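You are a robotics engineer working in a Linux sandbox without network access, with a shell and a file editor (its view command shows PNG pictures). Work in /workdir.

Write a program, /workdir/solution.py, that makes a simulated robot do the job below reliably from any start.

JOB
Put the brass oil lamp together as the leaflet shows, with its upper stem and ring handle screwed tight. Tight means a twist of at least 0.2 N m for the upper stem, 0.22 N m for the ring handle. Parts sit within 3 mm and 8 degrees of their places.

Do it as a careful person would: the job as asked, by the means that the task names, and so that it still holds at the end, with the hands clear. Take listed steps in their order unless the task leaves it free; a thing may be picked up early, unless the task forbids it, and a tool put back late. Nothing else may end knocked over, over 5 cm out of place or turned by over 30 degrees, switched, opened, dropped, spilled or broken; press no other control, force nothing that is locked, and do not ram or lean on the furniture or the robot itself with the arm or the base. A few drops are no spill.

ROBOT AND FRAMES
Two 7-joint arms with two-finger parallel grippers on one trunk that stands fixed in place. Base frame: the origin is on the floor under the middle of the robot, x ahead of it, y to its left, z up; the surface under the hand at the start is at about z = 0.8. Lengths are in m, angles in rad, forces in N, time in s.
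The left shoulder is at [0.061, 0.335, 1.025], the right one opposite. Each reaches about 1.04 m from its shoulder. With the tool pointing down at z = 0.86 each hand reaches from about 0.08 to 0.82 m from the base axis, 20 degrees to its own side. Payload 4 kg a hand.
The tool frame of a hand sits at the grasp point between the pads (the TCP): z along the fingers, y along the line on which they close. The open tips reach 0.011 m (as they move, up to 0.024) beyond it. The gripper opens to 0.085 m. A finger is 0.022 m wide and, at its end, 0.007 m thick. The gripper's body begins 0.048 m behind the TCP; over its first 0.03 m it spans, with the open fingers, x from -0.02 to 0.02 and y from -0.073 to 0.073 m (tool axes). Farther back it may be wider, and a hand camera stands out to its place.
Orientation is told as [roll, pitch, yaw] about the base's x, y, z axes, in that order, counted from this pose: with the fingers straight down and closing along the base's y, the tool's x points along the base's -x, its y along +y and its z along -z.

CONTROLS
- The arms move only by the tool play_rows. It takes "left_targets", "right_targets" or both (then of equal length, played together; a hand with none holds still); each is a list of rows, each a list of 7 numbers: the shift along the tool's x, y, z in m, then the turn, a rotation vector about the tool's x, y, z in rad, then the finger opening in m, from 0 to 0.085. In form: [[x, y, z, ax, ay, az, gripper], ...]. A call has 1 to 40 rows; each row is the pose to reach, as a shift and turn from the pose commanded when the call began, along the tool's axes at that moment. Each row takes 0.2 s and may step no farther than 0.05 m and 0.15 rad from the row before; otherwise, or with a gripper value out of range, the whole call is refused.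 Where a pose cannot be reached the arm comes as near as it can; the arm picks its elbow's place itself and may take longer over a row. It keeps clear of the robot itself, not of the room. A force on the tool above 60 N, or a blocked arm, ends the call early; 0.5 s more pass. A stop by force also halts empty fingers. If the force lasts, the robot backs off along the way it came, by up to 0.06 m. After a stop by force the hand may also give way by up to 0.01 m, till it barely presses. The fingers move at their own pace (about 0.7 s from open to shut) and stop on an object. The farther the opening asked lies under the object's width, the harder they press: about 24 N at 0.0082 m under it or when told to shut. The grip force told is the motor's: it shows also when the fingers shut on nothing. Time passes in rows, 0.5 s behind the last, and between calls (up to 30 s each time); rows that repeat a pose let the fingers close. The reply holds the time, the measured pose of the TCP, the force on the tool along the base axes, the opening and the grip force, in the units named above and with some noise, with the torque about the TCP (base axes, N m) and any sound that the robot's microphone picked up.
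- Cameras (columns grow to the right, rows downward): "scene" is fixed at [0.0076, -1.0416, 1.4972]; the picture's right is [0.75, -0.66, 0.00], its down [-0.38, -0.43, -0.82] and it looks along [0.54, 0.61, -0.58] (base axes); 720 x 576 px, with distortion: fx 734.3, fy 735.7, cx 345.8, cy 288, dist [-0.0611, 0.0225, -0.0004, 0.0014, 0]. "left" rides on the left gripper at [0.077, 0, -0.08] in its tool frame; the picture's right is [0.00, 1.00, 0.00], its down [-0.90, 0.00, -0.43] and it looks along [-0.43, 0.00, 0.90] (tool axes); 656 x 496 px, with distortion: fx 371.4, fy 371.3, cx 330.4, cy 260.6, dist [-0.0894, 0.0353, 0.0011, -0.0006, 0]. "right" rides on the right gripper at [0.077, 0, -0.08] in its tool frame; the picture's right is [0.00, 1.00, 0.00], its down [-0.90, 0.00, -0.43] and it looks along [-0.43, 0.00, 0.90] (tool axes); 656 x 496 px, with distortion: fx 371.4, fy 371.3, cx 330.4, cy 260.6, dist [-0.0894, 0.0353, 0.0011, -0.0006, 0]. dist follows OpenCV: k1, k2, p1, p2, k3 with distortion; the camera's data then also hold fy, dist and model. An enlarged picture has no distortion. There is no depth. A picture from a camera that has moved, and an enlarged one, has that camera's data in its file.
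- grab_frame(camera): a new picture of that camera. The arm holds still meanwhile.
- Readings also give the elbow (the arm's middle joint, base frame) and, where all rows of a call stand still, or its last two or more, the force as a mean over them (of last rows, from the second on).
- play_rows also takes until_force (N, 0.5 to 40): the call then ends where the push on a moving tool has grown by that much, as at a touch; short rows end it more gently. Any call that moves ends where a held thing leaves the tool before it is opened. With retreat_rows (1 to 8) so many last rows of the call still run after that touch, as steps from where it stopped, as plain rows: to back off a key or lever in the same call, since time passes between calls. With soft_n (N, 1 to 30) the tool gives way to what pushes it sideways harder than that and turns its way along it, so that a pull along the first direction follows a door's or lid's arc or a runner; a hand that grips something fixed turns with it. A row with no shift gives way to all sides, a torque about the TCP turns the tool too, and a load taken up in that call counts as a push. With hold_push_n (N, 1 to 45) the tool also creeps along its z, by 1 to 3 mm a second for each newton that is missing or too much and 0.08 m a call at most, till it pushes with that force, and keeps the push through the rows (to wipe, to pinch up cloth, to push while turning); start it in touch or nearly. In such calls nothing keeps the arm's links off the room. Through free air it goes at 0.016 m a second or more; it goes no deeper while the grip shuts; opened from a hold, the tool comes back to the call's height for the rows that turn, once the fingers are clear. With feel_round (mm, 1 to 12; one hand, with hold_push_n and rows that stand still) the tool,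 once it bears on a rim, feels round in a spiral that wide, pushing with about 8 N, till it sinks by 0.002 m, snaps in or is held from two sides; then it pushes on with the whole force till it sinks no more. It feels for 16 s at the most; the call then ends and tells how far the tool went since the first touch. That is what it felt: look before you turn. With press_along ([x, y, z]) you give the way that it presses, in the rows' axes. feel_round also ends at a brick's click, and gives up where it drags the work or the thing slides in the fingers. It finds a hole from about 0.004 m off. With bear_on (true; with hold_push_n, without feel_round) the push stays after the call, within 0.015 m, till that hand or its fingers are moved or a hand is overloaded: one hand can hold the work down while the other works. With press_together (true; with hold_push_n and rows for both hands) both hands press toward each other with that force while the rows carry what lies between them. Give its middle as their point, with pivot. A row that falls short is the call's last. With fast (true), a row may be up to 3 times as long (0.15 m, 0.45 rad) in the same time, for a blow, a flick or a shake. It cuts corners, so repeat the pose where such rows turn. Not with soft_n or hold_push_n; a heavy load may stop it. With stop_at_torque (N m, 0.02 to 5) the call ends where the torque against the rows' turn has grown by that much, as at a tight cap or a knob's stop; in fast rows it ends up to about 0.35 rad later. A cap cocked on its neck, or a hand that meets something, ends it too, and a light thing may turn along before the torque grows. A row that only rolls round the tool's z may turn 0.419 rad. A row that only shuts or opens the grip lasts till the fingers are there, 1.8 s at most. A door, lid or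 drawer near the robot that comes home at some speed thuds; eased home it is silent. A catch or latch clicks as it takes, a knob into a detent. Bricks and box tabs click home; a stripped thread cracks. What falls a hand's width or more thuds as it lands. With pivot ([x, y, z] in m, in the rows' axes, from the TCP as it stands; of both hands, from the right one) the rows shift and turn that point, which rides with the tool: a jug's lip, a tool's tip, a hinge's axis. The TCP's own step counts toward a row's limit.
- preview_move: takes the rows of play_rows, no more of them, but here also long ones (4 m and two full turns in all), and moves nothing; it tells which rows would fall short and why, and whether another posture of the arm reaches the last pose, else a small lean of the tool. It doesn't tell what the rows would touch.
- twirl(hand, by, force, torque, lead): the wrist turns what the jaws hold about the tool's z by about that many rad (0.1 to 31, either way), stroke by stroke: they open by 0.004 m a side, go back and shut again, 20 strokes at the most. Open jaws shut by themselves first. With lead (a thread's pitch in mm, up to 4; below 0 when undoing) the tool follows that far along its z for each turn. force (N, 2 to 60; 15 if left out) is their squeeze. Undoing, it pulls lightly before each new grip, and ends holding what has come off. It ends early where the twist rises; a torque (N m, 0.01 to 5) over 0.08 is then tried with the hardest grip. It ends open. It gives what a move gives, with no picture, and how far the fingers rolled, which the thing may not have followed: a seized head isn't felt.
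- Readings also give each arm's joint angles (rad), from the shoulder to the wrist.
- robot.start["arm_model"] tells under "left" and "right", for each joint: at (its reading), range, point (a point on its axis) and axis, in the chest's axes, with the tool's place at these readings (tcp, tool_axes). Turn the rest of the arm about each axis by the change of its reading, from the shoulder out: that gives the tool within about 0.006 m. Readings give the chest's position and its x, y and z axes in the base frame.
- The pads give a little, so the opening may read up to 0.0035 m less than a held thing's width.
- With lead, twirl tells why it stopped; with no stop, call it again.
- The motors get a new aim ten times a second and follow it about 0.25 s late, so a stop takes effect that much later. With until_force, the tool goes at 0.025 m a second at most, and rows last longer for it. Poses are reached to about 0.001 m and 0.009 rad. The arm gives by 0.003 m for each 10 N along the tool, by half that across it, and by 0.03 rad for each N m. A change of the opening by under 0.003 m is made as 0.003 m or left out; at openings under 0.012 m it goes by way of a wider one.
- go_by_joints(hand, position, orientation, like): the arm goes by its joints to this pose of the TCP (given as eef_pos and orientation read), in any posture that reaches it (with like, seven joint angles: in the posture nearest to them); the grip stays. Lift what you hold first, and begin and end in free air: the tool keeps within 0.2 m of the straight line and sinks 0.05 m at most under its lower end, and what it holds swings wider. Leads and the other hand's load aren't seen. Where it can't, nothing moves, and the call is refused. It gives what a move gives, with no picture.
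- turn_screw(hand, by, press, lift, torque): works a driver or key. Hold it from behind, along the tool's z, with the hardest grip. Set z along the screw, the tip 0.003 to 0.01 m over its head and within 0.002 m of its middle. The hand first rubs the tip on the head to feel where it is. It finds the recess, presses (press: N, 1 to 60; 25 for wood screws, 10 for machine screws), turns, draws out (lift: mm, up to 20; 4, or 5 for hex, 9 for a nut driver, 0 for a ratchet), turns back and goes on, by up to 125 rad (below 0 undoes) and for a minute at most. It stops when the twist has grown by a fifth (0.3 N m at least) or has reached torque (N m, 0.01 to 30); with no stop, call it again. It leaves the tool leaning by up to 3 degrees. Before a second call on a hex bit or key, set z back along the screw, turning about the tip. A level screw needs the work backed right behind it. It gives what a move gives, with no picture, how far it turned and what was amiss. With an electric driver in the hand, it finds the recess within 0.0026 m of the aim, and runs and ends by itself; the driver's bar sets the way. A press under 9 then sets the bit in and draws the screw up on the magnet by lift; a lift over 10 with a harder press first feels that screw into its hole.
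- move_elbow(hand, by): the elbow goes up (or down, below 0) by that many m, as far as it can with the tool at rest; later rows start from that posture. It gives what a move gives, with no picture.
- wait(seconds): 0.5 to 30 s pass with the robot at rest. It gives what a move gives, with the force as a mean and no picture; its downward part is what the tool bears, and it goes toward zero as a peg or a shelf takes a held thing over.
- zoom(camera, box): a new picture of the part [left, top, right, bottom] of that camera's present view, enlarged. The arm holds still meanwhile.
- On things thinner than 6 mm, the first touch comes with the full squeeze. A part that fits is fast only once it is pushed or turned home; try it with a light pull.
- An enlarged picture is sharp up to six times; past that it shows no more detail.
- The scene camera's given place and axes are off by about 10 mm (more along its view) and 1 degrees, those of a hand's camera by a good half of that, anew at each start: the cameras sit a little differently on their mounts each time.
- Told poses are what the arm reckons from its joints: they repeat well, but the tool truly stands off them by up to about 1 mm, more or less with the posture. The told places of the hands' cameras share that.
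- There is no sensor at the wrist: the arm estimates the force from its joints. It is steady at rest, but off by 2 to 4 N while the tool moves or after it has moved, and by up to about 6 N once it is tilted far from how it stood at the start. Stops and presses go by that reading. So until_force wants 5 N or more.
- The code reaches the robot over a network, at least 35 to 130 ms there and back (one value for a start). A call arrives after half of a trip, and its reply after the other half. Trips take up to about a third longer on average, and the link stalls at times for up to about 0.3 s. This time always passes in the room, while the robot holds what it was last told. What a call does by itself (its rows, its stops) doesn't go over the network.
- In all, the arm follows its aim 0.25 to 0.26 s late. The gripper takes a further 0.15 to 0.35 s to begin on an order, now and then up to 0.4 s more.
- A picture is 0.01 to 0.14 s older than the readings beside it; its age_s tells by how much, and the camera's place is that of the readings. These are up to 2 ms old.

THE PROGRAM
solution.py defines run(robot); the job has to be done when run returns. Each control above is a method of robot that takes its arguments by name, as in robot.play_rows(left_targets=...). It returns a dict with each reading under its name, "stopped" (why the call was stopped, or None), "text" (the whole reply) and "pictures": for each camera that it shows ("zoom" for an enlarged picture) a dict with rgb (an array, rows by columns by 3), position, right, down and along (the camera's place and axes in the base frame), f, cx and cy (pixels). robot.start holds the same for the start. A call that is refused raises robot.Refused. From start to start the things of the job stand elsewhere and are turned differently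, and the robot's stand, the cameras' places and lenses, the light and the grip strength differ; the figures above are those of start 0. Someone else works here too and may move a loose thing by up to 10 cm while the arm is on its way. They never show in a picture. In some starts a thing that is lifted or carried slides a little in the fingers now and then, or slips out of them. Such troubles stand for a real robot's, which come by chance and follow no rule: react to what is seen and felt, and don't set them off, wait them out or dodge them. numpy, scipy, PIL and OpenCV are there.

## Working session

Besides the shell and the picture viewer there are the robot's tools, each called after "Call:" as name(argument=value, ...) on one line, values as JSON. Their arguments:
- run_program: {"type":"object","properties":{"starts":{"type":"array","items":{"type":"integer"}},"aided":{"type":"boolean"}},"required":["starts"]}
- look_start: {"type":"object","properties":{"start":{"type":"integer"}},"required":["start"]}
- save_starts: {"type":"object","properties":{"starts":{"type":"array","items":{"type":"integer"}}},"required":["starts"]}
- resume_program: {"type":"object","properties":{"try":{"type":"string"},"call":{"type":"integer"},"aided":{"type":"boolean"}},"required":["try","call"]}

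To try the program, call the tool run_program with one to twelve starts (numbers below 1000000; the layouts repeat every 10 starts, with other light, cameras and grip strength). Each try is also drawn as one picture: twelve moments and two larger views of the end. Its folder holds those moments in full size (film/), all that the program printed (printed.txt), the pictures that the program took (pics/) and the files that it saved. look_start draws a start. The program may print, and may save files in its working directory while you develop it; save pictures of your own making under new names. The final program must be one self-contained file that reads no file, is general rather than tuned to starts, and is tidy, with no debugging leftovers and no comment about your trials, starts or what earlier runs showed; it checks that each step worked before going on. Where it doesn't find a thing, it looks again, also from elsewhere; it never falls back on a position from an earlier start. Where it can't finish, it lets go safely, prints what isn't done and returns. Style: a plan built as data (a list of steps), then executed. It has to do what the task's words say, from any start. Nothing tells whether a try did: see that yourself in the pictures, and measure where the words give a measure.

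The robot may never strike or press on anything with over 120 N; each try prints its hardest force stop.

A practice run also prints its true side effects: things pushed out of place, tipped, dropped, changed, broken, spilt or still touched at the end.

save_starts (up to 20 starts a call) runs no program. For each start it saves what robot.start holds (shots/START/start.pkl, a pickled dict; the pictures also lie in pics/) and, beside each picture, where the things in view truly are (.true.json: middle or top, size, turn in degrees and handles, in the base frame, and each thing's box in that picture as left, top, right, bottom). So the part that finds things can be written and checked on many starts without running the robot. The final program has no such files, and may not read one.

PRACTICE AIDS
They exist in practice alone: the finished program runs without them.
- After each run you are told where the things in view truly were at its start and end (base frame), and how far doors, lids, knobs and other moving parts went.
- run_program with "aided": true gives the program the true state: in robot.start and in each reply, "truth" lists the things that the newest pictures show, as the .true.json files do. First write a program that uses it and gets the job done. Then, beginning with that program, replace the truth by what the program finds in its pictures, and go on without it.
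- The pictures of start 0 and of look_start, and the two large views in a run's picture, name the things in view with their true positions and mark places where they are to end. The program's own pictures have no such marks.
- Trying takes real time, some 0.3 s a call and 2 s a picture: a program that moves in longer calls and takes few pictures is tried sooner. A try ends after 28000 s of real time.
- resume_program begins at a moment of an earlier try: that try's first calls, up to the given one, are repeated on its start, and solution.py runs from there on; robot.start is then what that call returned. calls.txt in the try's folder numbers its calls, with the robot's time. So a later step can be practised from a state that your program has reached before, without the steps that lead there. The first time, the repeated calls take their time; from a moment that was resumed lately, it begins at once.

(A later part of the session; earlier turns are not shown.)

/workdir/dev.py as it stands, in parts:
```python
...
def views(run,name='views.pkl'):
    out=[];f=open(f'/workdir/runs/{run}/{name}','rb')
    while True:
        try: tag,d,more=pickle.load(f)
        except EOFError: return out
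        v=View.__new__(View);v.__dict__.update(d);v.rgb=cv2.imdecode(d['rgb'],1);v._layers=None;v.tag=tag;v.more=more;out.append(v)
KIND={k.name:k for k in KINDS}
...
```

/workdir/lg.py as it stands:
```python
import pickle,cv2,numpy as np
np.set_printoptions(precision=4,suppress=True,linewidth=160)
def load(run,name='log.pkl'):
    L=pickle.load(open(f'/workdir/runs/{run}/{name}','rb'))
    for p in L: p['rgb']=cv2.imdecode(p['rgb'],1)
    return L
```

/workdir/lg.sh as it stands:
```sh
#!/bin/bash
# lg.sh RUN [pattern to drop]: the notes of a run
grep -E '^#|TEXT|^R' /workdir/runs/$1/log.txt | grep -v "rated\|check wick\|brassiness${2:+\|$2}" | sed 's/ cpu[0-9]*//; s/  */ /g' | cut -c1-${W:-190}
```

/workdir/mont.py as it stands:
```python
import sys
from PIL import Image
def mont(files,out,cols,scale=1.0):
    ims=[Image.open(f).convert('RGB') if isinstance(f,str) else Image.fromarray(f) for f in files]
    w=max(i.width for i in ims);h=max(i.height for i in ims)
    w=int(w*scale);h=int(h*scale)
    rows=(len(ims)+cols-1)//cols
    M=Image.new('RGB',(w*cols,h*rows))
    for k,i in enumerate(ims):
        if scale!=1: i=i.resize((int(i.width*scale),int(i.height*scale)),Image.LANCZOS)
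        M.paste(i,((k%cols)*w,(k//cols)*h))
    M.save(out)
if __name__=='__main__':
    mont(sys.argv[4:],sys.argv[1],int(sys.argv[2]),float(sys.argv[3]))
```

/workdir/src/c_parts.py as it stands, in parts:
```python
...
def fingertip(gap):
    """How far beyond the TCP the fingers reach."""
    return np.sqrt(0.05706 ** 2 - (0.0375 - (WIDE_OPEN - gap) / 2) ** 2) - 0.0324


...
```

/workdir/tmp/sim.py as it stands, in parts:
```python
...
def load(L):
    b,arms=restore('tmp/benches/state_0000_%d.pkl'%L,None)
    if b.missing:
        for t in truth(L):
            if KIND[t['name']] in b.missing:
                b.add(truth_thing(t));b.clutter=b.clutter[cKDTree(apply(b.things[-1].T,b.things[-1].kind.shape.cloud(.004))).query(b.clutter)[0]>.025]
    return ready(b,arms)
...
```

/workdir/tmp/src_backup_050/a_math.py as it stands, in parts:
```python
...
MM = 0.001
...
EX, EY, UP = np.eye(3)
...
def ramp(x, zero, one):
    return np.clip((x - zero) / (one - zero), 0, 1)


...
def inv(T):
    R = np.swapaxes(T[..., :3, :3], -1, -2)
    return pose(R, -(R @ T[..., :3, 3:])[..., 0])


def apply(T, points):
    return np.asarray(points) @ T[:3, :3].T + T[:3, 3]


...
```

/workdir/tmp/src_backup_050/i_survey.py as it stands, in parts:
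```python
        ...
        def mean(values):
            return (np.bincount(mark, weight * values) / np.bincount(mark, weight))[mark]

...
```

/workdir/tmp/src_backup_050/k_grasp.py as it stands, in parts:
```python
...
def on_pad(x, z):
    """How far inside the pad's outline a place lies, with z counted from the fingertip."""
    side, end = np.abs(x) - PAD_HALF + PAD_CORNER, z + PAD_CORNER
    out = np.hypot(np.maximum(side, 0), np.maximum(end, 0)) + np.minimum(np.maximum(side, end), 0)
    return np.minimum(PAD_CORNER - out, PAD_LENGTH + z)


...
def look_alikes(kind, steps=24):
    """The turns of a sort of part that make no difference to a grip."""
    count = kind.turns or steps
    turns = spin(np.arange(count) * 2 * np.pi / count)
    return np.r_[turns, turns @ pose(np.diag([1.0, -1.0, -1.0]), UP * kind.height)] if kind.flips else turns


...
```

```bash
cd /workdir && cat dev.py src/x_dev.py src/e_fit.py; ls tmp/t6[5-9].py tmp/t70.py; cat tmp/t70.py
```

```text
"""dev helpers: loads src modules into one namespace"""
import glob,os,sys,pickle,time,json
sys.path.insert(0,'/workdir')
for _f in sorted(glob.glob('/workdir/src/[a-x]_*.py')):
    exec(compile(open(_f).read(),_f,'exec'),globals())
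def keep(v,*a,**k): return v
VERBOSE=True
def note(*w):
    if VERBOSE: print(*map(_fmt,w))
from mont import mont
from lg import load
def overlay(v,bodies,others=(),crop=None,up=1,gamma=0.75,flip=False,col=None):
    im=(255*(v.rgb/255.)**gamma).astype(np.uint8)
    if up!=1: im=cv2.resize(im,None,fx=up,fy=up,interpolation=cv2.INTER_CUBIC)
    allp=[]
    for i,(s,T) in enumerate(bodies):
        at,n,l,o=visible_edges(v,s,T,[*others,*[b for j,b in enumerate(bodies) if j!=i],*fingers_in(v)],most=3000)
        uv=(v.project(at)[0]+.5)*up-.5; allp.append(uv)
        for p,k,nn in zip(uv,o,n):
            t=np.array([nn[1],-nn[0]])*1.5
            cv2.line(im,tuple(((p-t)*16).astype(int).tolist()),tuple(((p+t)*16).astype(int).tolist()),col or ((255,0,255) if k else (0,255,255)),1,cv2.LINE_AA,4)
    if crop is not None and len(np.concatenate(allp)):
        P=np.concatenate(allp);a=np.maximum(P.min(0)-crop,0).astype(int);b=(P.max(0)+crop).astype(int);im=im[a[1]:b[1],a[0]:b[0]]
    return np.ascontiguousarray(im[::-1,::-1] if flip else im)
def views(run,name='views.pkl'):
    out=[];f=open(f'/workdir/runs/{run}/{name}','rb')
    while True:
        try: tag,d,more=pickle.load(f)
        except EOFError: return out
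        v=View.__new__(View);v.__dict__.update(d);v.rgb=cv2.imdecode(d['rgb'],1);v._layers=None;v.tag=tag;v.more=more;out.append(v)
KIND={k.name:k for k in KINDS}
def truth(start):
    d={}
    for c in ('scene','left','right'):
        for t in json.load(open(f'/workdir/shots/{start%10}/pics/000_{c}.true.json'))['things']: d[(t['name'],tuple(t['centre']))]=t
    return [t for t in d.values() if t['name'] in KIND]
def truth_thing(t):
    k=KIND[t['name']];R=rot(UP*t['yaw']*DEG)
    return Thing(k,pose(R,np.array(t['centre'])-R@k.shape.middle))
def state(run,name):
    f=sorted(glob.glob(f'/workdir/runs/{run}/state_*_{name}.pkl'))[0]
    return restore(f,None)
def survey_views(run):
    b,arms=state(run,'survey')[:2]
    for a in arms.values(): a.gain=np.ones(3,np.float32)
    V=[arms[v.hand].correct(v) for v in views(run) if v.tag=='survey']
    for a in arms.values(): balance(a,V[::2],b.table)
    return b,arms,[arms[v.hand].correct(v) for v in V]
SURVEYS=['011_start10','011_start11','011_start12','011_start13','010_start4','010_start5','011_start16','011_start17','012_start18','012_start19']
def start_of(run): return int(run.split('start')[1])
CLOSE=['013_start2%d'%i for i in range(5)]+['014_start2%d'%i for i in range(5,10)]


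# ================================================================ development only
import pickle, time, os, sys, glob
np.seterr(all='ignore')
np.set_printoptions(precision=2, suppress=True, linewidth=200)
def keep(view, tag, **more):
    d = {k: v for k, v in view.__dict__.items() if k not in ("layers", "brass")}
    d["rgb"] = cv2.imencode(".png", view.rgb)[1]
    with open("views.pkl", "ab") as f:
        pickle.dump((tag, d, dict(more, call=Recorder.count)), f)
    return view
def _fmt(w):
    if isinstance(w, (float, np.floating)): return "%.2f" % w
    if isinstance(w, (list, tuple)): return "(" + " ".join(map(_fmt, w)) + ")"
    return str(w)
def note(*words):
    with open("log.txt", "a") as f:
        print("#", Recorder.count, "cpu%.0f" % time.process_time(), *map(_fmt, words), file=f)
class Recorder:
    count = 0
    def __init__(self, robot):
        self.robot, self.Refused, self.start = robot, robot.Refused, robot.start
    def __getattr__(self, control):
        def call(**a):
            hand = a.get("hand") or a.get("camera") or ("left" if "left_targets" in a else "right")
            rows = a.get(hand + "_targets")
            opts = {k: (np.round(v, 3).tolist() if not isinstance(v, (str, bool)) else v) for k, v in a.items() if "targets" not in k and k not in ("hand", "camera", "like", "orientation")}
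            what = f"{control} {hand[0]} " + (f"n{len(rows)} {np.array(rows[-1]) * (1000, 1000, 1000, 57.3, 57.3, 57.3, 1000)} " if rows else "") + str(opts or "")
            try:
                r = getattr(self.robot, control)(**a)
            except self.robot.Refused as e:
                print("R", what, "REFUSED", e, file=open("log.txt", "a")); raise
            Recorder.count += 1
            with open("log.txt", "a") as f:
                if hand + "_eef_pos" in r:
                    g = lambda n: np.array(r[f"{hand}_{n}"])
                    print(Recorder.count, "t%.0f" % r["time"], what, "->", g("eef_pos") * 1000, "F", g("force").round(1), "M", g("moment"), "gap %.1f/%.0f" % (g("finger_gap") * 1000, g("finger_force")), (r["stopped"] or "").replace("the force on the tool changed by as much as was asked", "TOUCH").replace("; the commanded pose now lies on the row's line, as far along as the tool got", ""), file=f)
                    known = ("time:", "left_", "right_", "chest", "truth", "left joints allow", "right joints allow", "stopped in row")
                    rest = [l for l in r["text"].split("\n") if l.strip() and not l.startswith(known)]
                    if rest: print("    TEXT", " | ".join(rest)[:600], file=f)
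                else:
                    print(Recorder.count, what, file=f)
            return r
        return call
class _P(pickle.Pickler):
    def persistent_id(self, o):
        if isinstance(o, Kind): return ("kind", o.name)
        if isinstance(o, Recorder): return ("robot",)
        if isinstance(o, Step): return ("step", PLAN.index(o))
        if isinstance(o, type) and o.__module__ == Kind.__module__: return ("class", o.__name__)
    def reducer_override(self, o):
        if type(o).__module__ == Kind.__module__ and not isinstance(o, type) and not callable(o):
            return (object.__new__, (type(o),), {k: v for k, v in o.__dict__.items() if k not in ("layers", "brass", "pictures")})
        return NotImplemented
def checkpoint(name, state):
    note("CHECKPOINT", name)
    with open(f"state_{Recorder.count:04d}_{name}.pkl", "wb") as f:
        _P(f).dump(state)
def restore(path, robot):
    class U(pickle.Unpickler):
        def persistent_load(self, p):
            return robot if p[0] == "robot" else PLAN[p[1]] if p[0] == "step" else globals()[p[1]] if p[0] == "class" else next(k for k in KINDS if k.name == p[1])
    Recorder.count = int(os.path.basename(path).split("_")[1])
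    out = U(open(path, "rb")).load()
    out[0].__dict__.setdefault("tried", [])
    for t in out[0].things: t.__dict__.setdefault("wound", 0.0)
    for a in out[1].values(): a.__dict__.setdefault("trail", []), a.__dict__.setdefault("shunned", [])
    return out
def describe(transfer):
    def one(st):
        z = st.tool[:3, 2]
        return 'tilt %.0f az %.0f camz %.2f open %.0f c %.2f' % (np.degrees(np.arccos(np.clip(-z[2], -1, 1))), np.degrees(np.arctan2(z[1], z[0])), st.tool[2, 0], st.opening * 1000, st.cost)
    return transfer and '%s %.2f w%.0f | %s | %s' % (transfer.arm.hand, transfer.cost, transfer.width * 1000, one(transfer.pick), one(transfer.place))
def upgrade(bench, arms):
    """old pickles"""
    bench.done = {}
    for a in arms.values(): a.stance = a.origin = None
    for t in bench.things: t.host, t.lost = None, False
    for step in PLAN:
        c = [t for t in bench.things if t.kind is step.kind and getattr(t, "mounted", False)]
        if c and step.action is mount:
            t = min(c, key=lambda t: np.linalg.norm(t.T[:3, 3] - apply(bench.part(step.host).T, np.array(step.seat) * MM)))
            t.host = bench.part(step.host); bench.done[step] = t
            if t.kind is WICK: t.T = t.host.T @ pose(p=np.array(step.seat) * MM)
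        elif c: bench.done[step] = c[0]
    return bench, arms
def spy(arm):
    """aided runs: the true turns of the lamp's parts"""
    if "truth" in arm.readings or getattr(spy, "on", False):
        arm.other.zoom(arm.T[:3, 3] - 0.05 * UP, 0.12)
        note("TRUE", *["%s %.0f z%.0f" % (t["name"].split()[-1], t["yaw"], t["centre"][2] * 1000) for t in arm.readings["truth"] if t["name"].split()[-1] in ("foot", "font", "stem", "bar", "handle", "lid", "holder")])

# ---------------------------------------------------------------- fitting shapes to pictures

def first_hit(view, uv, bodies):
    """The depth at which the rays through these pixels first meet a (shape, pose) of the list."""
    depth = np.full(len(uv), np.inf)
    if not len(uv):
        return depth
    rays, low, high = view.rays(uv), uv.min(0), uv.max(0)
    for shape, T in bodies:
        C = inv(view.T) @ T
        x = apply(C, shape.middle)
        if x[2] > 2 * shape.radius:
            centre, reach = (view.K @ x)[:2] / x[2], 1.6 * view.K[0, 0] * shape.radius / (x[2] - shape.radius)
            if (centre + reach < low).any() or (centre - reach > high).any():
                continue
        normals = shape.normals @ C[:3, :3].T
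        offset = (normals * apply(C, shape.faces[:, 0])).sum(1)
        faces = apply(C, shape.faces[offset < 0].reshape(-1, 3)).reshape(-1, 4, 3)
        normals, offset = normals[offset < 0], offset[offset < 0]
        walls = np.cross(faces, np.roll(faces, -1, 1)).astype(np.float32)
        flat = rays.astype(np.float32)
        within = flat @ walls[:, 0].T <= 0
        for k in (1, 2, 3):
            within &= flat @ walls[:, k].T <= 0
        ray, face = np.nonzero(within)
        np.minimum.at(depth, ray, offset[face] / np.minimum((rays[ray] * normals[face]).sum(1), -1e-9))
    return depth


def visible_edges(view, shape, T, others, most=260):
    """Points on the outline and sharp edges of a shape that a view shows.

    Gives their places, outward directions in the picture, the lengths they stand for and
    whether each lies on the outline against the background.
    """
    sight = unit(shape.edge_at - apply(inv(T), view.eye))
    facing = (shape.edge_normals * sight[:, None]).sum(2)
    contour = facing[:, 0] * facing[:, 1] < 0
    k = np.nonzero(contour | (shape.edge_sharp & (facing.max(1) < 0)))[0]
    k = k[view.inside(view.project(apply(T, shape.edge_at[k]))[0], 4)]
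    share = max(1.0, len(k) / (2 * most))
    k = k[(np.arange(int(len(k) / share)) * share).astype(int)]
    at = apply(T, shape.edge_at[k])
    across = np.cross(shape.edge_along[k], sight[k])
    length = shape.edge_length[k] * np.linalg.norm(across, axis=1) * share
    across = unit(across) * np.where((across * shape.edge_normals[k].sum(1)).sum(1) < 0, -1, 1)[:, None]
    uv, depth = view.project(at)
    tangent = unit(view.project(at + MM * shape.edge_along[k] @ T[:3, :3].T)[0] - uv)
    normal = tangent[:, ::-1] * (1, -1)
    normal *= np.where((normal * (view.project(at + MM * across @ T[:3, :3].T)[0] - uv)).sum(1) < 0, -1, 1)[:, None]
    pixel = (view.K[0, 0] / depth)[:, None]
    own = first_hit(view, uv + normal * pixel * 0.15 * MM, [(shape, T)])
    keep = own > depth - 0.8 * MM
    outline = contour[k] & np.isinf(own)
    if others and keep.any():
        beside = np.concatenate([(uv + normal * pixel * side * MM)[keep] for side in (-0.7, 0.7)])
        keep[keep] = first_hit(view, beside, others).reshape(2, -1).min(0) > depth[keep] - 1 * MM
    return at[keep], normal[keep], length[keep], outline[keep]


def find_edges(view, at, normal, outline, reach):
    """How far along its normal (m) the picture shows each edge point, and how clearly."""
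    uv, depth = view.project(at)
    pixel = view.K[0, 0] / depth
    step = np.maximum(reach * pixel / 12, 0.5)
    index = np.arange(-16, 17)
    line = uv[:, None] + normal[:, None] * (step[:, None] * index)[..., None]
    aside = (normal[:, ::-1] * (1, -1) * np.clip(0.3 * MM * pixel, 0.7, 2.5)[:, None])[:, None]
    profile = sum(cv2.remap(view.layers, (line + side * aside).astype(np.float32), None, cv2.INTER_LINEAR,
                            borderMode=cv2.BORDER_REPLICATE) for side in (-1, 0, 1)) / 3
    wide = (step < 0.8)[:, None, None]
    slope = np.where(wide, profile[:, 6:-2] - profile[:, 2:-6], profile[:, 5:-3] - profile[:, 3:-5])
    contrast = np.sqrt((slope[..., :3] ** 2) @ np.float32([1, 3, 3]))
    total = np.cumsum(profile[..., 3], 1) - profile[..., 3] / 2
    drop = (2 * total[:, 4:-4] - total[:, :-8] - total[:, 8:]) / 4
    strength = contrast / (contrast + 0.35) * np.where(outline[:, None], 0.45 + 0.9 * np.maximum(drop, -0.3), 0.6)
    offset = index[4:-4] * (step / pixel)[:, None]
    best = (strength * np.exp(-0.5 * (offset / reach) ** 2))[:, 1:-1].argmax(1) + 1
    rows = np.arange(len(at))
    for _ in range(2):
        best = np.clip(best + contrast[rows[:, None], best[:, None] + (-1, 0, 1)].argmax(1) - 1, 1, 23)
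    a, b, c = (contrast[rows, best + d] for d in (-1, 0, 1))
    fine = np.clip((a - c) / np.minimum(2 * (a - 2 * b + c), -1e-6), -0.5, 0.5)
    return offset[rows, best] + fine * step / pixel, strength[rows, best]


@dataclass
class Guess:
    """Where a shape is thought to be, and how far that may be off along and about the axes of a frame.

    swell: by how much the true outline may be fuller or leaner than the shape's.
    A fit moves it, and notes for each view how long its visible edges are and how much of them the picture bears out.
    """
    shape: Shape
    T: np.ndarray
    slack: tuple
    frame: np.ndarray = None
    swell: float = 0.0
    shown: np.ndarray = None
    borne: np.ndarray = None

    @property
    def support(self):
        return self.borne.sum() / max(self.shown.sum(), 1e-9)

    @property
    def clear(self):
        """Whether the pictures together, or one of them alone, bear the guess out."""
        return (self.borne.sum() > 0.4 * self.shown.sum() + 2 * MM) or (self.borne > 0.45 * self.shown + 5 * MM).any()


def fit(guesses, views, others=(), reaches=(4, 2.5, 1.5, 0.8), drifts=0.0, together=0.0):
    """Moves the guesses till their edges lie on those in the views; gives each view's drift, then their slide as one.

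    drifts tells how far each camera may be off, together how far that slide may be; a guess with a frame keeps out of it.
    """
    frames = [pose(p=apply(guess.T, guess.shape.middle)) if guess.frame is None else guess.frame for guess in guesses]
    starts = [guess.T for guess in guesses]
    drifts = np.r_[np.repeat(np.broadcast_to(drifts, len(views)), 3), together, together, 0]
    prior = np.maximum(np.r_[np.ravel([(*guess.slack, guess.swell) for guess in guesses]), drifts], 1e-6) ** -2
    state = np.zeros(len(prior))
    own, offsets = state[:7 * len(guesses)].reshape(-1, 7), state[7 * len(guesses):].reshape(-1, 3)
    for reach in reaches:
        found = [np.empty((0, 5 + len(state)))]
        for (n, guess), (k, view) in itertools.product(enumerate(guesses), enumerate(views)):
            about = [*others, *((other.shape, other.T) for other in guesses if other is not guess)]
            about = [(shape, shifted(T, offsets[k])) for shape, T in about] + fingers_in(view)
            at, normal, length, outline = visible_edges(view, guess.shape, shifted(guess.T, offsets[k]), about)
            if len(at) >= 3:
                uv, depth = view.project(at)
                push = np.c_[normal, -(normal * view.rays(uv)[:, :2]).sum(1)] @ view.T[:3, :3].T
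                local, J = push @ frames[n][:3, :3], np.zeros((len(at), len(state)))
                J[:, 7 * n:7 * n + 7] = np.c_[local, np.cross(apply(inv(frames[n]), at) - own[n, :3], local), outline]
                J[:, own.size + 3 * k:own.size + 3 * k + 3], J[:, -3:] = push, push * (guess.frame is None)
                found.append(np.c_[(*find_edges(view, at, normal, outline, reach * MM), length * np.where(outline, 1.0, 0.6),
                                    depth / view.K[0, 0], np.full(len(at), n * len(views) + k), J)])
        (gap, strength, length, size, pair), J = np.concatenate(found)[:, :5].T, np.concatenate(found)[:, 5:]
        sharp, move = np.maximum(0.15 * MM, 0.45 * size), np.zeros(len(state))
        for tolerance in (0.6, 0.4, 0.25, 0.2, 0.2):
            scale = np.maximum(sharp, tolerance * reach * MM)
            w = np.maximum(strength, 0) * length / (3 * MM) / (scale ** 2 + (gap - J @ move) ** 2) ** 2 * scale ** 2
            move = np.linalg.solve(J.T @ (J * w[:, None]) + np.diag(prior), J.T @ (w * gap) - prior * state)
        offsets += move[own.size:].reshape(-1, 3)
        close = np.exp(-0.5 * ((gap - J @ move) / (2 * sharp)) ** 2) * ramp(strength, 0.05, 0.25)
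        shown, borne = (np.bincount(pair.astype(int), length * share, len(guesses) * len(views)).reshape(len(guesses), -1)
                        for share in (1.0, close))
        for n, (guess, step) in enumerate(zip(guesses, move[:own.size].reshape(-1, 7))):
            own[n, :6] = np.r_[own[n, :3] + step[:3], rotvec(rot(step[3:6]) @ rot(own[n, 3:6]))]
            change = frames[n] @ pose(rot(own[n, 3:6]), own[n, :3]) @ inv(frames[n])
            guess.T = shifted(change @ starts[n], offsets[-1] * (guess.frame is None))
            guess.shown, guess.borne = shown[n], borne[n]
    return offsets
tmp/t65.py
tmp/t66.py
tmp/t67.py
tmp/t68.py
tmp/t69.py
tmp/t70.py
from dev import *
for run in sys.argv[1:]:
    fs=sorted(glob.glob(f'runs/{run}/state_*'))
    print(run)
    for f in fs:
        if 's10' in f or 'trouble' in f:
            try: b,arms=restore(f,None)
            except Exception as e: print(e); continue
            if not any(t.kind is FONT and t.host for t in b.things): continue
            F=b.part(FONT).T
            print('  ',os.path.basename(f),'font %.0f'%(heading(F)/DEG),(F[:2,3]/MM).round(),'edge %.0f'%(b.edge[1]*1000),[(((t.middle-F[:3,3])/MM).round().astype(int).tolist(),'L' if t.lost else 'h' if t.host else '') for t in b.things if t.kind is WICK])
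```

```bash
cd /workdir && ./lg.sh 050_start82 | grep -n -i -A14 "plan lamp shade" | head -80 | cut -c1-230; ls runs/050_start82 | head -40
```

```text
239:# 738 plan lamp shade 2 1 right 0.62 w2 | tilt 25 az 90 camz 0.42 open 20 c 0.39 | tilt 25 az 47 camz 0.42 open 20 c 0.14
240-# 744 pick lamp shade right [0.52] [148.] [-0.45 -0.34 0. ] -0.02
241-# 747 gripped 2.00 2.00 15.8
242-# 755 sight lamp shade [0.71 0.75] [-0.99 -0.62 0.27] [ 0.03 -0.22 -0.33] lamp [0.44 0.68] [254. 346.] [-1.07 0.03 0.16] -1.24
243-# 757 over [-0.41 -0.19 0.43]
244-# 758 entry True [-0.41 0.01 -1.37]
245- TEXT the right tool went since the first touch: [0.0011, -0.0031, -0.0131]
246-# 760 felt -13.10
247-# 765 slid [ 0.85 -0.56 -0. ]
248-# 765 check oil font [0.6 0.58] [406. 206.] [ 0.1 0.27 -0.24] [-0. 0. -0.4]
249-# 765 check upper stem [0.61 0.61] [163. 70.] [0.09 0.1 0.2 ] [ 0. -0. 0.]
250-# 765 check shade bar [0.56 0.52] [277. 380.] [-0.3 -0.39 0.17] [0. 0. 0.06]
251-# 765 check lamp shade [0.69 0.51] [196. 106.] [ 1.28 -1.58 -0.65] [-1.1 -0.58 0.06]
252-# 765 CHECKPOINT s16
253:# 765 plan lamp shade 2 1 right 0.41 w2 | tilt 35 az 90 camz 0.57 open 20 c 0.25 | tilt 35 az 45 camz 0.57 open 20 c 0.12
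254-# 770 pick lamp shade right [0.52] [146.] [-0.02 -0.94 -0. ] -0.05
255-# 773 gripped 2.00 2.00 15.2
256-# 780 poor sight [0.85 0.76] [0.45 0.52]
257-# 780 sight lamp shade [0.79 0.76] [ 1.02 -0.33 0.1 ] [-0.4 0.05 -0.21] lamp [0.45 0.51] [258. 118.] [-1.08 -0.01 -0.34] 0.69
258-# 782 over [-0.77 0.44 1.17]
259-# 783 entry True [-0.37 0.14 0.47]
260- TEXT the right tool went since the first touch: [-0.0025, 0.0024, -0.006]
261-# 785 felt -6.20
262-# 786 slide False [0.1 0.3 7.07]
263-# 791 slid [ 1.28 -0.52 -0. ]
264-# 791 check oil font [0.6 0.61] [422. 232.] [-0.07 0.23 -0.22] [-0. -0. 0.48]
265-# 791 check upper stem [0.53 0.62] [171. 77.] [-0.03 0.12 0. ] [ 0. -0. -0.]
266-# 791 check shade bar [0.62 0.52] [251. 295.] [ 0.38 -0.35 0.34] [ 0. 0. -0.39]
267-# 791 check lamp shade [0.67 0.86] [197. 161.] [ 0.72 -1.16 -0.77] [ 0.28 0.15 -0.06]
--
276:# 856 plan lamp shade 2 1 right 0.77 w2 | tilt 65 az 46 camz 0.91 open 20 c 0.37 | tilt 65 az 46 camz 0.91 open 20 c 0.30
277-# 862 pick lamp shade right [0.27] [183.] [ 1.75 -1.22 0. ] -2.46
278-# 862 SETBACK mount the lamp shade the lamp shade is not where it was
279-# 862 CHECKPOINT trouble
280-# 903 sites 2 (lamp shade)
281:# 920 plan lamp shade 2 1 None
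282:# 920 plan lamp shade 2 4 None
283:# 920 plan lamp shade 1 4 None
284:# 920 plan lamp shade 2 4 None
285:# 920 plan lamp shade 1 4 None
286:# 920 plan lamp shade 2 4 None
287:# 920 plan lamp shade 1 4 None
288:# 920 plan lamp shade 2 4 None
289:# 920 plan lamp shade 1 4 None
290-# 920 SETBACK mount the lamp shade there is no way to bring the lamp shade to its place
291-# 920 CHECKPOINT trouble
292:# 920 plan lamp shade 2 1 None
293:# 920 plan lamp shade 2 4 None
294:# 920 plan lamp shade 1 4 None
295:# 920 plan lamp shade 2 4 None
296:# 920 plan lamp shade 1 4 None
297:# 920 plan lamp shade 2 4 None
298:# 920 plan lamp shade 1 4 None
299:# 920 plan lamp shade 2 4 None
300:# 920 plan lamp shade 1 4 None
301-# 920 SETBACK mount the lamp shade there is no way to bring the lamp shade to its place
302-# 920 CHECKPOINT trouble
303:# 920 plan lamp shade 2 1 None
304:# 920 plan lamp shade 2 4 None
305:# 920 plan lamp shade 1 4 None
306:# 920 plan lamp shade 2 4 None
307:# 920 plan lamp shade 1 4 None
308:# 920 plan lamp shade 2 4 None
309:# 920 plan lamp shade 1 4 None
310:# 920 plan lamp shade 2 4 None
311:# 920 plan lamp shade 1 4 None
312-# 920 SETBACK mount the lamp shade there is no way to bring the lamp shade to its place
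313-# 920 CHECKPOINT trouble
314:# 920 plan lamp shade 2 1 None
315:# 920 plan lamp shade 2 4 None
316:# 920 plan lamp shade 1 4 None
317:# 920 plan lamp shade 2 4 None
318:# 920 plan lamp shade 1 4 None
319:# 920 plan lamp shade 2 4 None
320:# 920 plan lamp shade 1 4 None
321:# 920 plan lamp shade 2 4 None
322:# 920 plan lamp shade 1 4 None
323-# 920 SETBACK mount the lamp shade there is no way to bring the lamp shade to its place
324-# 920 CHECKPOINT trouble
325:# 920 plan lamp shade 2 1 None
calls.txt
film
film.png
log.txt
pics
printed.txt
solution.py
state_0148_survey.pkl
state_0202_s0.pkl
state_0229_s1.pkl
state_0256_s2.pkl
state_0281_s3.pkl
state_0304_s4.pkl
state_0328_s5.pkl
state_0350_s6.pkl
state_0373_s7.pkl
state_0398_s8.pkl
state_0424_s9.pkl
state_0473_s10.pkl
state_0548_s11.pkl
state_0576_s12.pkl
state_0603_s13.pkl
state_0630_s14.pkl
state_0697_trouble.pkl
state_0738_s15.pkl
state_0765_s16.pkl
state_0799_trouble.pkl
state_0862_trouble.pkl
state_0920_trouble.pkl
views.pkl
```

```bash
cd /workdir && for r in runs/04[89]_start* runs/050_start*; do r=$(basename $r); echo -n "$r: "; ./lg.sh $r | grep -A6 "sight lamp shade" | grep -E "sight lamp shade|entry|went since|slide" | sed -E 's/# [0-9]+ sight lamp shade \[[^]]*\] \[[^]]*\] \[[^]]*\] lamp/|S/; s/# [0-9]+ //; s/ TEXT the (right|left) tool went since the first touch://; s/entry False.*/ok/; s/slide False.*//' | tr '\n' ' ' | cut -c1-330; echo; done
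```

```text
048_start60: |S [0.65 0.69] [284. 311.] [-0.05 0.21 0.16] -0.18 ok  |S [0.74 0.64] [366. 116.] [-0.33 0.16 0.27] 0.42 ok  

048_start61: |S [0.54 0.73] [265. 271.] [ 0.26 0.99 -0.23] 0.29 entry True [-0.53 0.25 0.29]  [0.0001, -0.0025, -0.0128] |S [0.64 0.61] [288. 289.] [-0.1 0.35 -0.46] 0.02 ok  

048_start62: |S [0.59 0.74] [220. 311.] [ 1.24 -0.26 0.09] -0.08 ok  |S [0.67 0.77] [395. 206.] [ 0.59 -0.16 -0.84] 0.09 entry True [ 0. -0.32 1.36]  [-0.0012, 0.003, -0.013] 

048_start63: 
048_start64: |S [0.48 0.8 ] [271. 378.] [-0.13 -0.52 0.4 ] 0.19 |S [0.44 0.79] [274. 380.] [-0.03 0.02 0.22] -0.03 ok  |S [0.56 0.33] [329. 171.] [ 0.16 -0.72 0.14] 1.08 entry True [ 0.24 -0.15 -2.13]  [0.0022, 0.0011, -0.0128] 

048_start65: |S [0.66 0.83] [308. 335.] [ 1.15 -0.43 -0.15] -0.13 ok  |S [0.8 0.83] [318. 281.] [-0.11 -0.41 -0.04] 0.21 ok  

048_start66: 
048_start67: 
048_start68: 
048_start69: |S [0.61 0.72] [277. 255.] [-0.69 -1.34 -0.14] 0.21 ok  |S [0.66 0.64] [260. 38.] [-0.66 0.13 0.19] 0.07 entry True [-0.34 0.03 -0.02]  [0.0015, -0.0019, -0.0131] 

049_start70: |S [0.65 0.66] [284. 342.] [ 0.41 0.08 -0.34] -0.14 ok  |S [0.68 0.63] [389. 137.] [0.25 0.07 0.03] 0.32 ok  

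049_start71: |S [0.64 0.79] [263. 327.] [ 0.1 -0.05 -0.05] -0.22 ok  |S [0.75 0.82] [298. 217.] [ 0.07 -0.05 -0.73] 0.04 ok  

049_start72: |S [0.61 0.65] [290. 260.] [-1.12 1.52 0.02] 0.12 entry True [ 0.14 -0.16 1.02]  [-0.0006, 0.0028, -0.013] |S [0.76 0.78] [259. 132.] [-0.55 1.98 0.13] 0.02 |S [0.74 0.71] [301. 139.] [-0.01 0. -0.04] 0.05 ok  

049_start73: |S [0.69 0.76] [428. 174.] [ 0.02 -0.15 -0.21] 0.09 ok  |S [0.67 0.76] [224. 321.] [-0.49 0.19 0.27] -0.11 entry True [-0.51 0.43 -0.05]  [-0.0001, -0.0024, -0.0131] 

049_start74: |S [0.59 0.75] [261. 381.] [ 0.46 0.77 -0.04] -0.34 ok  |S [0.62 0.71] [240. 247.] [-0.3 0.08 -0.5 ] -0.00 ok  

049_start75: |S [0.63 0.81] [344. 351.] [ 0.37 -0.19 -0.17] -0.12 ok  |S [0.59 0.86] [274. 191.] [-0.09 0.36 0.43] -0.11 |S [0.58 0.84] [274. 186.] [ 0.01 0.06 -0.13] 0.06 ok  

049_start76: |S [0.62 0.82] [282. 289.] [-0.29 -0.32 0.04] -0.24 ok  |S [0.74 0.83] [382. 235.] [-0.41 0.08 -0.16] 0.16 ok  

049_start77: 
049_start78: |S [0.69 0.81] [260. 264.] [-0. -0.03 -0.08] -0.31 entry True [-0.19 -1.08 -1.66]  [0.0004, -0.0003, -0.0115] |S [0.48 0.83] [273. 202.] [ 0.16 -0.23 -0.25] 0.07 ok  

049_start79: |S [0.67 0.79] [245. 348.] [-0.14 -0.19 0.23] -0.26 entry True [ 0.15 0.21 -0.84]  [0.0, -0.0002, -0.0116] |S [0.69 0.81] [357. 199.] [ 0.22 0.34 -0.69] 0.09 ok  

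050_start80: |S [0.57 0.84] [283. 361.] [ 1.17 2.06 -0.44] -1.49 |S [0.67 0.85] [276. 381.] [0.51 0.71 0.16] 0.09 ok  |S [0.7 0.84] [356. 206.] [0.18 1.18 0.3 ] 0.28 ok  

050_start81: |S [0.8 0.68] [332. 308.] [-0.43 -0.55 -0.15] -0.10 ok  |S [0.65 0.69] [278. 261.] [-0.09 0.5 -0.1 ] 0.22 ok  

050_start82: |S [0.44 0.68] [254. 346.] [-1.07 0.03 0.16] -1.24 entry True [-0.41 0.01 -1.37]  [0.0011, -0.0031, -0.0131] |S [0.45 0.51] [258. 118.] [-1.08 -0.01 -0.34] 0.69 entry True [-0.37 0.14 0.47]  [-0.0025, 0.0024, -0.006]  

050_start83: |S [0.68 0.84] [297. 363.] [0.29 0.31 0.28] -0.28 ok  |S [0.67 0.84] [329. 194.] [-0.2 -0.44 -0.49] 0.21 ok  

050_start84: |S [0.67 0.84] [351. 202.] [ 0.51 0.46 -0.05] -0.15 ok  |S [0.62 0.83] [257. 325.] [-0.4 0.14 0.32] -0.11 ok  

050_start85: |S [0.55 0.79] [332. 360.] [-0.3 -0.35 -0.08] -0.03 |S [0.51 0.82] [306. 347.] [ 0.1 0.05 -0.01] 0.08 entry True [ 0.01 -0.17 -0.14]  [-0.0005, -0.0009, -0.0127] |S [0.68 0.75] [318. 285.] [ 0.16 0.35 -0.67] 0.14 ok  

050_start86: |S [0.65 0.82] [257. 283.] [-0.38 -0.2 0.64] -0.24 |S [0.66 0.82] [255. 281.] [-0.03 0.07 0.13] 0.06 ok  |S [0.58 0.86] [234. 202.] [ 0.5 -0.49 0.54] 0.05 |S [0.67 0.86] [247. 203.] [-0.31 -0.17 -0.15] -0.11 |S [0.62 0.85] [251. 204.] [-0.09 0.7 -0.17] -0.14 ok  

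050_start87: 
050_start88: |S [0.61 0.7 ] [305. 230.] [ 0.32 -0.22 -0.2 ] 0.64 ok  |S [0.72 nan] [364. 0.] [-0.76 0.22 0.2 ] 0.12 ok  

050_start89: |S [0.59 0.86] [281. 268.] [ 0.06 -0.65 0.18] -0.16 |S [0.56 0.84] [287. 281.] [-0.05 -0.02 0.24] -0.04 entry True [ 0.09 -0.29 -0.65]  [-0.0001, 0.0, -0.0116] |S [0.64 0.74] [367. 235.] [ 0.5 0.47 -0.37] 0.10 ok  
```

```bash
cd /workdir && diff -rq src tmp/src_backup_050; cat src/j_find.py
```

```text
# ---------------------------------------------------------------- where wide pictures show brass

PLAN_CELL = 2.5 * MM
LARGE = (PAN, FOOT, FONT, BAR)


@dataclass(eq=False)
class Site:
    """A place that deserves a close look, with the sorts of part that may lie there."""
    centre: np.ndarray
    radius: float
    kinds: list
    views: list = field(default_factory=list)
    verdict: tuple = (None, None, 0.0)


def brass_plan(bench, views):
    """For each cell of the table's plan, how well the views agree that brass stands over it, and at what height."""
    heights = bench.table + np.arange(6, 50, 2.5) * MM
    total = np.zeros((len(heights), *field_points(PLAN_CELL).shape), np.uint16)
    for view in views:
        covered = np.zeros(view.size[::-1], np.uint8)
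        for thing in bench.things:
            silhouette(view, *thing.body, covered)
        for layer, z in zip(total, heights):
            layer += onto_field(view, view.brass * (1 - covered[..., None]), z, PLAN_CELL)
    brass = total[..., 0] / np.maximum(total[..., 1], np.float32(640))
    brass *= heights[:, None, None] > bench.ground(np.dstack([field_points(PLAN_CELL), brass[0]])) + 4 * MM
    return brass.max(0), np.tensordot(heights, brass ** 6, 1) / (brass ** 6 + 1e-9).sum(0)


def footprint(points, shape):
    """Marks the cells of a plan under points that are given from its corner."""
    mask = np.zeros(shape, np.uint8)
    mask[tuple(np.clip((points[:, :2] / PLAN_CELL).round().astype(int), 0, np.array(shape) - 1).T)] = 1
    return cv2.morphologyEx(mask, cv2.MORPH_CLOSE, np.ones((3, 3)))


def find_sites(bench, views, wanted):
    """Places where the wanted sorts of part may lie, the likeliest first."""
    plan, height = brass_plan(bench, views)
    spots, sites = np.dstack([field_points(PLAN_CELL), height]), []

    def claim(points):
        plan[cv2.dilate(footprint(points - (*FIELD_ORIGIN, 0), plan.shape), np.ones((5, 5))) > 0] = 0.3

    for thing in bench.things:
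        claim(apply(thing.T, thing.kind.shape.cloud(2 * MM)))
    for kind in (kind for kind in LARGE if kind in wanted):
        matches = []
        for turn in spin(np.arange(0, 2 * np.pi / kind.turns, 4 * DEG) if kind.turns else np.zeros(1)):
            inside = footprint(apply(turn, kind.shape.cloud(2 * MM)) + 32 * PLAN_CELL, (65, 65))
            beside = cv2.dilate(inside, np.ones((7, 7))) - cv2.dilate(inside, np.ones((3, 3)))
            score = cv2.filter2D(plan, -1, inside / inside.sum() - beside / beside.sum())
            matches.append((score.max(), spots[np.unravel_index(score.argmax(), plan.shape)], turn))
        score, centre, turn = max(matches, key=lambda match: match[0])
        if score > 0.15:
            claim(apply(turn, kind.shape.cloud(2 * MM)) + centre)
            sites.append(Site(np.r_[centre[:2], bench.ground(centre[None])[0] + kind.height / 2], kind.shape.radius + 0.012, [kind]))
    small, peaks = list(dict.fromkeys(kind for kind in wanted if kind not in LARGE)), []
    smooth = cv2.GaussianBlur(plan, (0, 0), 0.8) * (np.abs(bench.ground(spots) - bench.table) < 0.05)
    while small and smooth.max() > 0.55:
        top = np.unravel_index(smooth.argmax(), plan.shape)
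        labels = ndimage.label(smooth > smooth[top] - 0.15)[0]
        blob = (labels == labels[top]) & (np.linalg.norm((spots - spots[top])[..., :2], axis=2) < 0.075)
        if ndimage.distance_transform_edt(blob).max() * PLAN_CELL < 0.033:
            centre = spots[blob].mean(0)
            near_mat = np.mean([bench.ground(centre[None], border)[0] > bench.table for border in (0.03, 0.06, 0.1, 0.15)])
            peaks.append((smooth[top] + 0.3 * near_mat, Site(centre, 0.05, small)))
        labels = ndimage.label(smooth > 0.5)[0]
        smooth[cv2.dilate(blob.astype(np.uint8), np.ones((5, 5))) > 0] = 0
        smooth[(labels == labels[top]) & (cv2.dilate(blob.astype(np.uint8), np.ones((13, 13))) > 0)] = 0
    return sites + [site for _, site in sorted(peaks, key=lambda peak: -peak[0])]


@functools.cache
def resting(kind):
    """The rotations in which a sort of part stays put on a level top, the upright one first."""
    centre = kind.shape.cloud(2.5 * MM).mean(0)
    planes = ConvexHull(kind.shape.vertices - centre).equations
    under = -planes[:, :3] * planes[:, 3:]
    steady = planes[(under @ planes[:, :3].T + planes[:, 3]).max(1) < 0.05 * MM]
    for nudge in rot(np.r_[np.eye(3), -np.eye(3)] * 8 * DEG):
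        met = (steady[:, :3] @ nudge @ planes[:, :3].T / -planes[:, 3]).argmax(1)
        steady = steady[angle_between(planes[met, :3], steady[:, :3]) < 35 * DEG]
    downs = [-UP]
    for down in steady[np.argsort(-steady[:, 3]), :3]:
        alike = spin(np.arange(0, 1, 1 / (kind.turns or 72)) * 2 * np.pi)[:, :3, :3] @ down
        alike = np.r_[alike, alike * (1, 1, -1)] if kind.flips else alike
        if kind is not FOOT and angle_between(alike[:, None], downs).min() > 20 * DEG:
            downs.append(down if kind.turns else np.array([0, -np.hypot(*down[:2]), down[2]]))
    return [swing(down, -UP) for down in downs]


# ---------------------------------------------------------------- telling which part lies at a site, and how

LOOSE, LEVEL = (4 * MM,) * 3 + (0.2,) * 3, (4 * MM,) * 3 + (0.004, 0.004, 0.2)


class Outlines:
    """The brass in a site's pictures on a coarse grid, for trying silhouettes against."""
    HALF, SHIFT = 80, 40

    def __init__(self, bench, site):
        self.site, self.cell = site, site.radius / 50
        self.steps = np.mgrid[-24:25:1.5, -24:25:1.5, -18:25:1.5].reshape(3, -1).T * self.cell
        self.maps, size = [], 2 * self.HALF
        known = [apply(T, shape.cloud(1.5 * MM)) for shape, T in bench.bodies()[len(bench.mats):]
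                 if np.linalg.norm(apply(T, shape.middle) - site.centre) < shape.radius + 3 * site.radius]
        for view in site.views:
            uv, depth = view.project(site.centre)
            scale = depth / view.K[0, 0] / self.cell
            crop = cv2.warpAffine(cv2.blur(view.brass, (max(1, round(1 / scale)),) * 2),
                                  np.c_[np.eye(2) * scale, self.HALF - uv * scale], (size, size)) / np.float32(255)

            def cells(points, view=view, uv=uv, scale=scale):
                return ((view.project(points)[0] - uv) * scale).round().astype(int)

            evidence = 2 * crop[..., 0] - crop[..., 1]
            for points in known:
                evidence *= 1 - self.splat(cells(points) + self.HALF, (size, size))
            moved = np.clip(cells(site.centre + self.steps) + self.SHIFT, 0, 2 * self.SHIFT)
            self.maps.append((cells, np.pad(evidence, size), moved @ (1, 2 * self.SHIFT + 1)))

    @staticmethod
    def splat(cells, size):
        mask = np.zeros((size[1] + 4, size[0] + 4), np.float32)
        mask[tuple((cells[((cells >= 0) & (cells < size)).all(1)] + 2).T[::-1])] = 1
        return cv2.morphologyEx(mask, cv2.MORPH_CLOSE, np.ones((3, 3)))[2:-2, 2:-2]

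    def match(self, kind, R, middle):
        """Where a part so turned covers most brass and least else: that area, its share of the silhouette and the pose."""
        cloud = kind.shape.cloud(1.5 * MM if kind not in LARGE else 2 * MM)
        points = (cloud[(cloud[:, 2] >= kind.brass[0] * MM) & (cloud[:, 2] <= kind.brass[1] * MM)] - kind.shape.middle) @ R.T + middle
        total, area = 0, 0
        for cells, evidence, moved in self.maps:
            at = cells(points) - cells(middle)
            low, size = at.min(0), np.ptp(at, axis=0) + 1
            mask, (x, y) = self.splat(at - low, size), low + 3 * self.HALF - self.SHIFT
            window = evidence[y:y + size[1] + 2 * self.SHIFT, x:x + size[0] + 2 * self.SHIFT]
            total, area = total + cv2.matchTemplate(window, mask, cv2.TM_CCORR).ravel()[moved], area + mask.sum()
        best = total.argmax()
        return Match(kind, total[best], total[best] / area, R, self.site.centre + self.steps[best])

    def climb(self, match):
        """Turns a match while that makes it better."""
        axes = np.eye(3)[:3 if match.kind.turns else 2]
        for angle in np.array([20, 20, 10, 10, 5]) * DEG * min(1, 0.04 / match.kind.shape.radius):
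            tried = [self.match(match.kind, match.R @ turn, match.middle) for turn in rot(np.r_[axes, -axes] * angle)]
            match = max([match, *tried], key=lambda match: match.area)
        return match


@dataclass
class Match:
    kind: Kind
    area: float
    share: float
    R: np.ndarray
    middle: np.ndarray


def attitudes(kind, R):
    """Rotations that stand for all the ways in which a part may rest so."""
    on_end = abs(R[2, 2]) > 0.999
    period = 2 * np.pi / kind.turns if on_end and kind.turns else 2 * np.pi
    count = 1 if on_end and not kind.turns else int(np.ceil(period / np.clip(8 * MM / kind.shape.radius, 6 * DEG, 30 * DEG)))
    return spin(np.arange(count) * period / count)[:, :3, :3] @ R


def settled(bench, kind, T, views, slack, without=()):
    """A guess at a part's pose, fitted to its close pictures."""
    guess = Guess(kind.shape, T, slack)
    fit([guess], views, bench.bodies(without), np.multiply((3, 2, 1.2, 0.7, 0.5), 2 if kind in LARGE else 1), 0.7 * MM)
    return guess


def recognise(bench, site):
    """The missing part that best explains a site's pictures and how well they bear it out, or (None, 0)."""
    kinds = [kind for kind in site.kinds if kind in bench.missing]
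    if len(site.views) < 2 or not kinds:
        return None, 0.0
    outlines, level, free = Outlines(bench, site), [], []
    for kind, R in ((kind, R) for kind in kinds for R in resting(kind)):
        tried = sorted((outlines.match(kind, R, site.centre) for R in attitudes(kind, R)), key=lambda match: -match.area)
        level += tried[:1] + [match for match in tried if angle_between(match.R[:, 2], tried[0].R[:, 2]) > 120 * DEG][:1]
    most = max(100, *(match.area for match in level))
    for match in sorted((outlines.climb(match) for match in level if match.area > 0.55 * most), key=lambda match: -match.area):
        if not any(other.kind is match.kind and angle_between(other.R[:, 2], match.R[:, 2]) < 12 * DEG for other in free):
            free.append(match)
    free = [match for match in free if match.area > 0.7 * free[0].area][:8]
    rated = []
    for match in free + [match for match in level if match.area > 0.5 * most and any(match.kind is other.kind for other in free)]:
        on_end = abs(match.R[2, 2]) > 0.9999
        guess = settled(bench, match.kind, pose(match.R, match.middle - match.R @ match.kind.shape.middle), site.views,
                        LEVEL if on_end else LOOSE)
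        evidence = (guess.borne.sum() - 0.3 * guess.shown.sum()) * (1 + 0.1 * on_end + 0.1 * (guess.T[2, 2] > 0.8))
        rated.append((evidence, guess.support, Thing(match.kind, guess.T)))
    for view in site.views:
        view.forget()
    note('rated', site.centre / MM, len(site.views), *[(t.kind.name, np.degrees(np.arccos(min(1, t.T[2, 2]))), e / MM, s) for e, s, t in sorted(rated, key=lambda r: -r[0])[:3]])  # dev
    _, support, thing = max(rated, key=lambda entry: entry[0], default=(0, 0.0, None))
    return thing, support


def verdict(bench, site):
    """What recognise makes of a site; it is asked again only where something has changed."""
    near = [thing for thing in bench.things if np.linalg.norm(thing.middle - site.centre) < thing.kind.shape.radius + 1.5 * site.radius]
    known, thing, _ = site.verdict
    if known != (len(site.views), near) or (thing and thing.kind not in bench.missing):
        site.verdict = (len(site.views), near), *recognise(bench, site)
    return site.verdict[1:]


def overlaps(bench, thing):
    """Whether a thing would lie in the place of a known one."""
    tree = cKDTree(apply(thing.T, thing.kind.shape.cloud(3 * MM)))
    others = [apply(other.T, other.kind.shape.cloud(3 * MM)) for other in bench.things if other is not thing]
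    return any((tree.query(points, distance_upper_bound=0.01)[0] < 2.5 * MM).sum() > 0.2 * min(tree.n, len(points)) for points in others)


def accept(bench, sites):
    """Notes the parts that the pictures of these sites bear out, the clearest first; gives the sites that are left."""
    for least in (0.62, 0.55, 0.5, 0.47):
        for site in list(sites):
            thing, support = verdict(bench, site)
            if support > least and not overlaps(bench, thing):
                bench.add(thing)
                sites = [other for other in sites if other is not site]
    return sites
```

```bash
cd /workdir && cat > tmp/t73.py <<'E'
from dev import *
import collections
def metas(run):
    f=open(f'/workdir/runs/{run}/views.pkl','rb')
    while True:
        try: tag,d,more=pickle.load(f)
        except EOFError: return
        yield tag,d,more
out=collections.defaultdict(list)
for r in sorted(glob.glob('runs/049_start*')+glob.glob('runs/050_start*')):
    run=os.path.basename(r);last=None;fresh=False
    for tag,d,m in metas(run):
        if tag=='close': fresh=True
        if tag=='sight' and fresh:
            fresh=False
            k=KIND[m['kind']];G=inv(m['T'])@m['tool'];best=0
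            for w,c,lo,hi in k.grips:
                if abs(w*MM-d['gap'])>4.5*MM: continue
                for F in look_alikes(k,1):
                    x,y,z=apply(inv(F@G),np.outer(np.linspace(lo,hi,5)*MM,UP)).T
                    best=max(best,ramp(on_pad(x,z-fingertip(w*MM)),0,4.5*MM).mean())
            out[k.name].append((round(best,2),run[-2:]))
for k,v in out.items(): print(k,len(v),sorted(v)[:9])
E
python3 -m tmp.t73
```

```text
baluster 20 [(np.float64(0.89), '70'), (np.float64(0.89), '72'), (np.float64(0.89), '73'), (np.float64(0.89), '75'), (np.float64(0.89), '78'), (np.float64(0.89), '79'), (np.float64(0.91), '71'), (np.float64(0.91), '76'), (np.float64(0.92), '77')]
drip pan 20 [(np.float64(0.47), '73'), (np.float64(0.78), '72'), (np.float64(0.79), '70'), (np.float64(0.79), '71'), (np.float64(0.79), '74'), (np.float64(0.79), '75'), (np.float64(0.79), '76'), (np.float64(0.79), '77'), (np.float64(0.79), '78')]
brass bead 20 [(np.float64(0.46), '73'), (np.float64(0.46), '75'), (np.float64(0.46), '76'), (np.float64(0.46), '79'), (np.float64(0.63), '71'), (np.float64(0.63), '74'), (np.float64(0.63), '78'), (np.float64(0.87), '72'), (np.float64(0.89), '77')]
oil font 20 [(np.float64(0.93), '72'), (np.float64(0.95), '75'), (np.float64(0.95), '79'), (np.float64(0.96), '70'), (np.float64(0.96), '71'), (np.float64(0.96), '73'), (np.float64(0.96), '74'), (np.float64(0.96), '76'), (np.float64(0.96), '77')]
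wick holder 83 [(np.float64(0.33), '76'), (np.float64(0.4), '73'), (np.float64(0.4), '73'), (np.float64(0.41), '71'), (np.float64(0.41), '74'), (np.float64(0.43), '81'), (np.float64(0.43), '82'), (np.float64(0.43), '84'), (np.float64(0.47), '70')]
font lid 20 [(np.float64(0.46), '76'), (np.float64(0.59), '70'), (np.float64(0.59), '78'), (np.float64(0.59), '79'), (np.float64(0.68), '86'), (np.float64(0.79), '71'), (np.float64(0.79), '72'), (np.float64(0.79), '73'), (np.float64(0.79), '74')]
upper stem 19 [(np.float64(0.42), '78'), (np.float64(0.57), '79'), (np.float64(0.61), '89'), (np.float64(0.65), '76'), (np.float64(0.86), '70'), (np.float64(0.92), '73'), (np.float64(0.93), '71'), (np.float64(0.93), '72'), (np.float64(0.94), '85')]
shade bar 18 [(np.float64(0.39), '79'), (np.float64(0.45), '71'), (np.float64(0.47), '86'), (np.float64(0.48), '75'), (np.float64(0.48), '76'), (np.float64(0.56), '70'), (np.float64(0.56), '73'), (np.float64(0.57), '72'), (np.float64(0.57), '74')]
fluted collar 18 [(np.float64(0.64), '75'), (np.float64(0.65), '76'), (np.float64(0.86), '71'), (np.float64(0.87), '70'), (np.float64(0.87), '72'), (np.float64(0.9), '74'), (np.float64(0.9), '84'), (np.float64(0.91), '79'), (np.float64(0.92), '81')]
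ring handle 18 [(np.float64(0.29), '70'), (np.float64(0.29), '73'), (np.float64(0.29), '76'), (np.float64(0.29), '79'), (np.float64(0.43), '72'), (np.float64(0.43), '74'), (np.float64(0.43), '78'), (np.float64(0.77), '80'), (np.float64(0.77), '82')]
lamp shade 36 [(np.float64(1.0), '70'), (np.float64(1.0), '70'), (np.float64(1.0), '71'), (np.float64(1.0), '71'), (np.float64(1.0), '72'), (np.float64(1.0), '72'), (np.float64(1.0), '73'), (np.float64(1.0), '73'), (np.float64(1.0), '74')]
```

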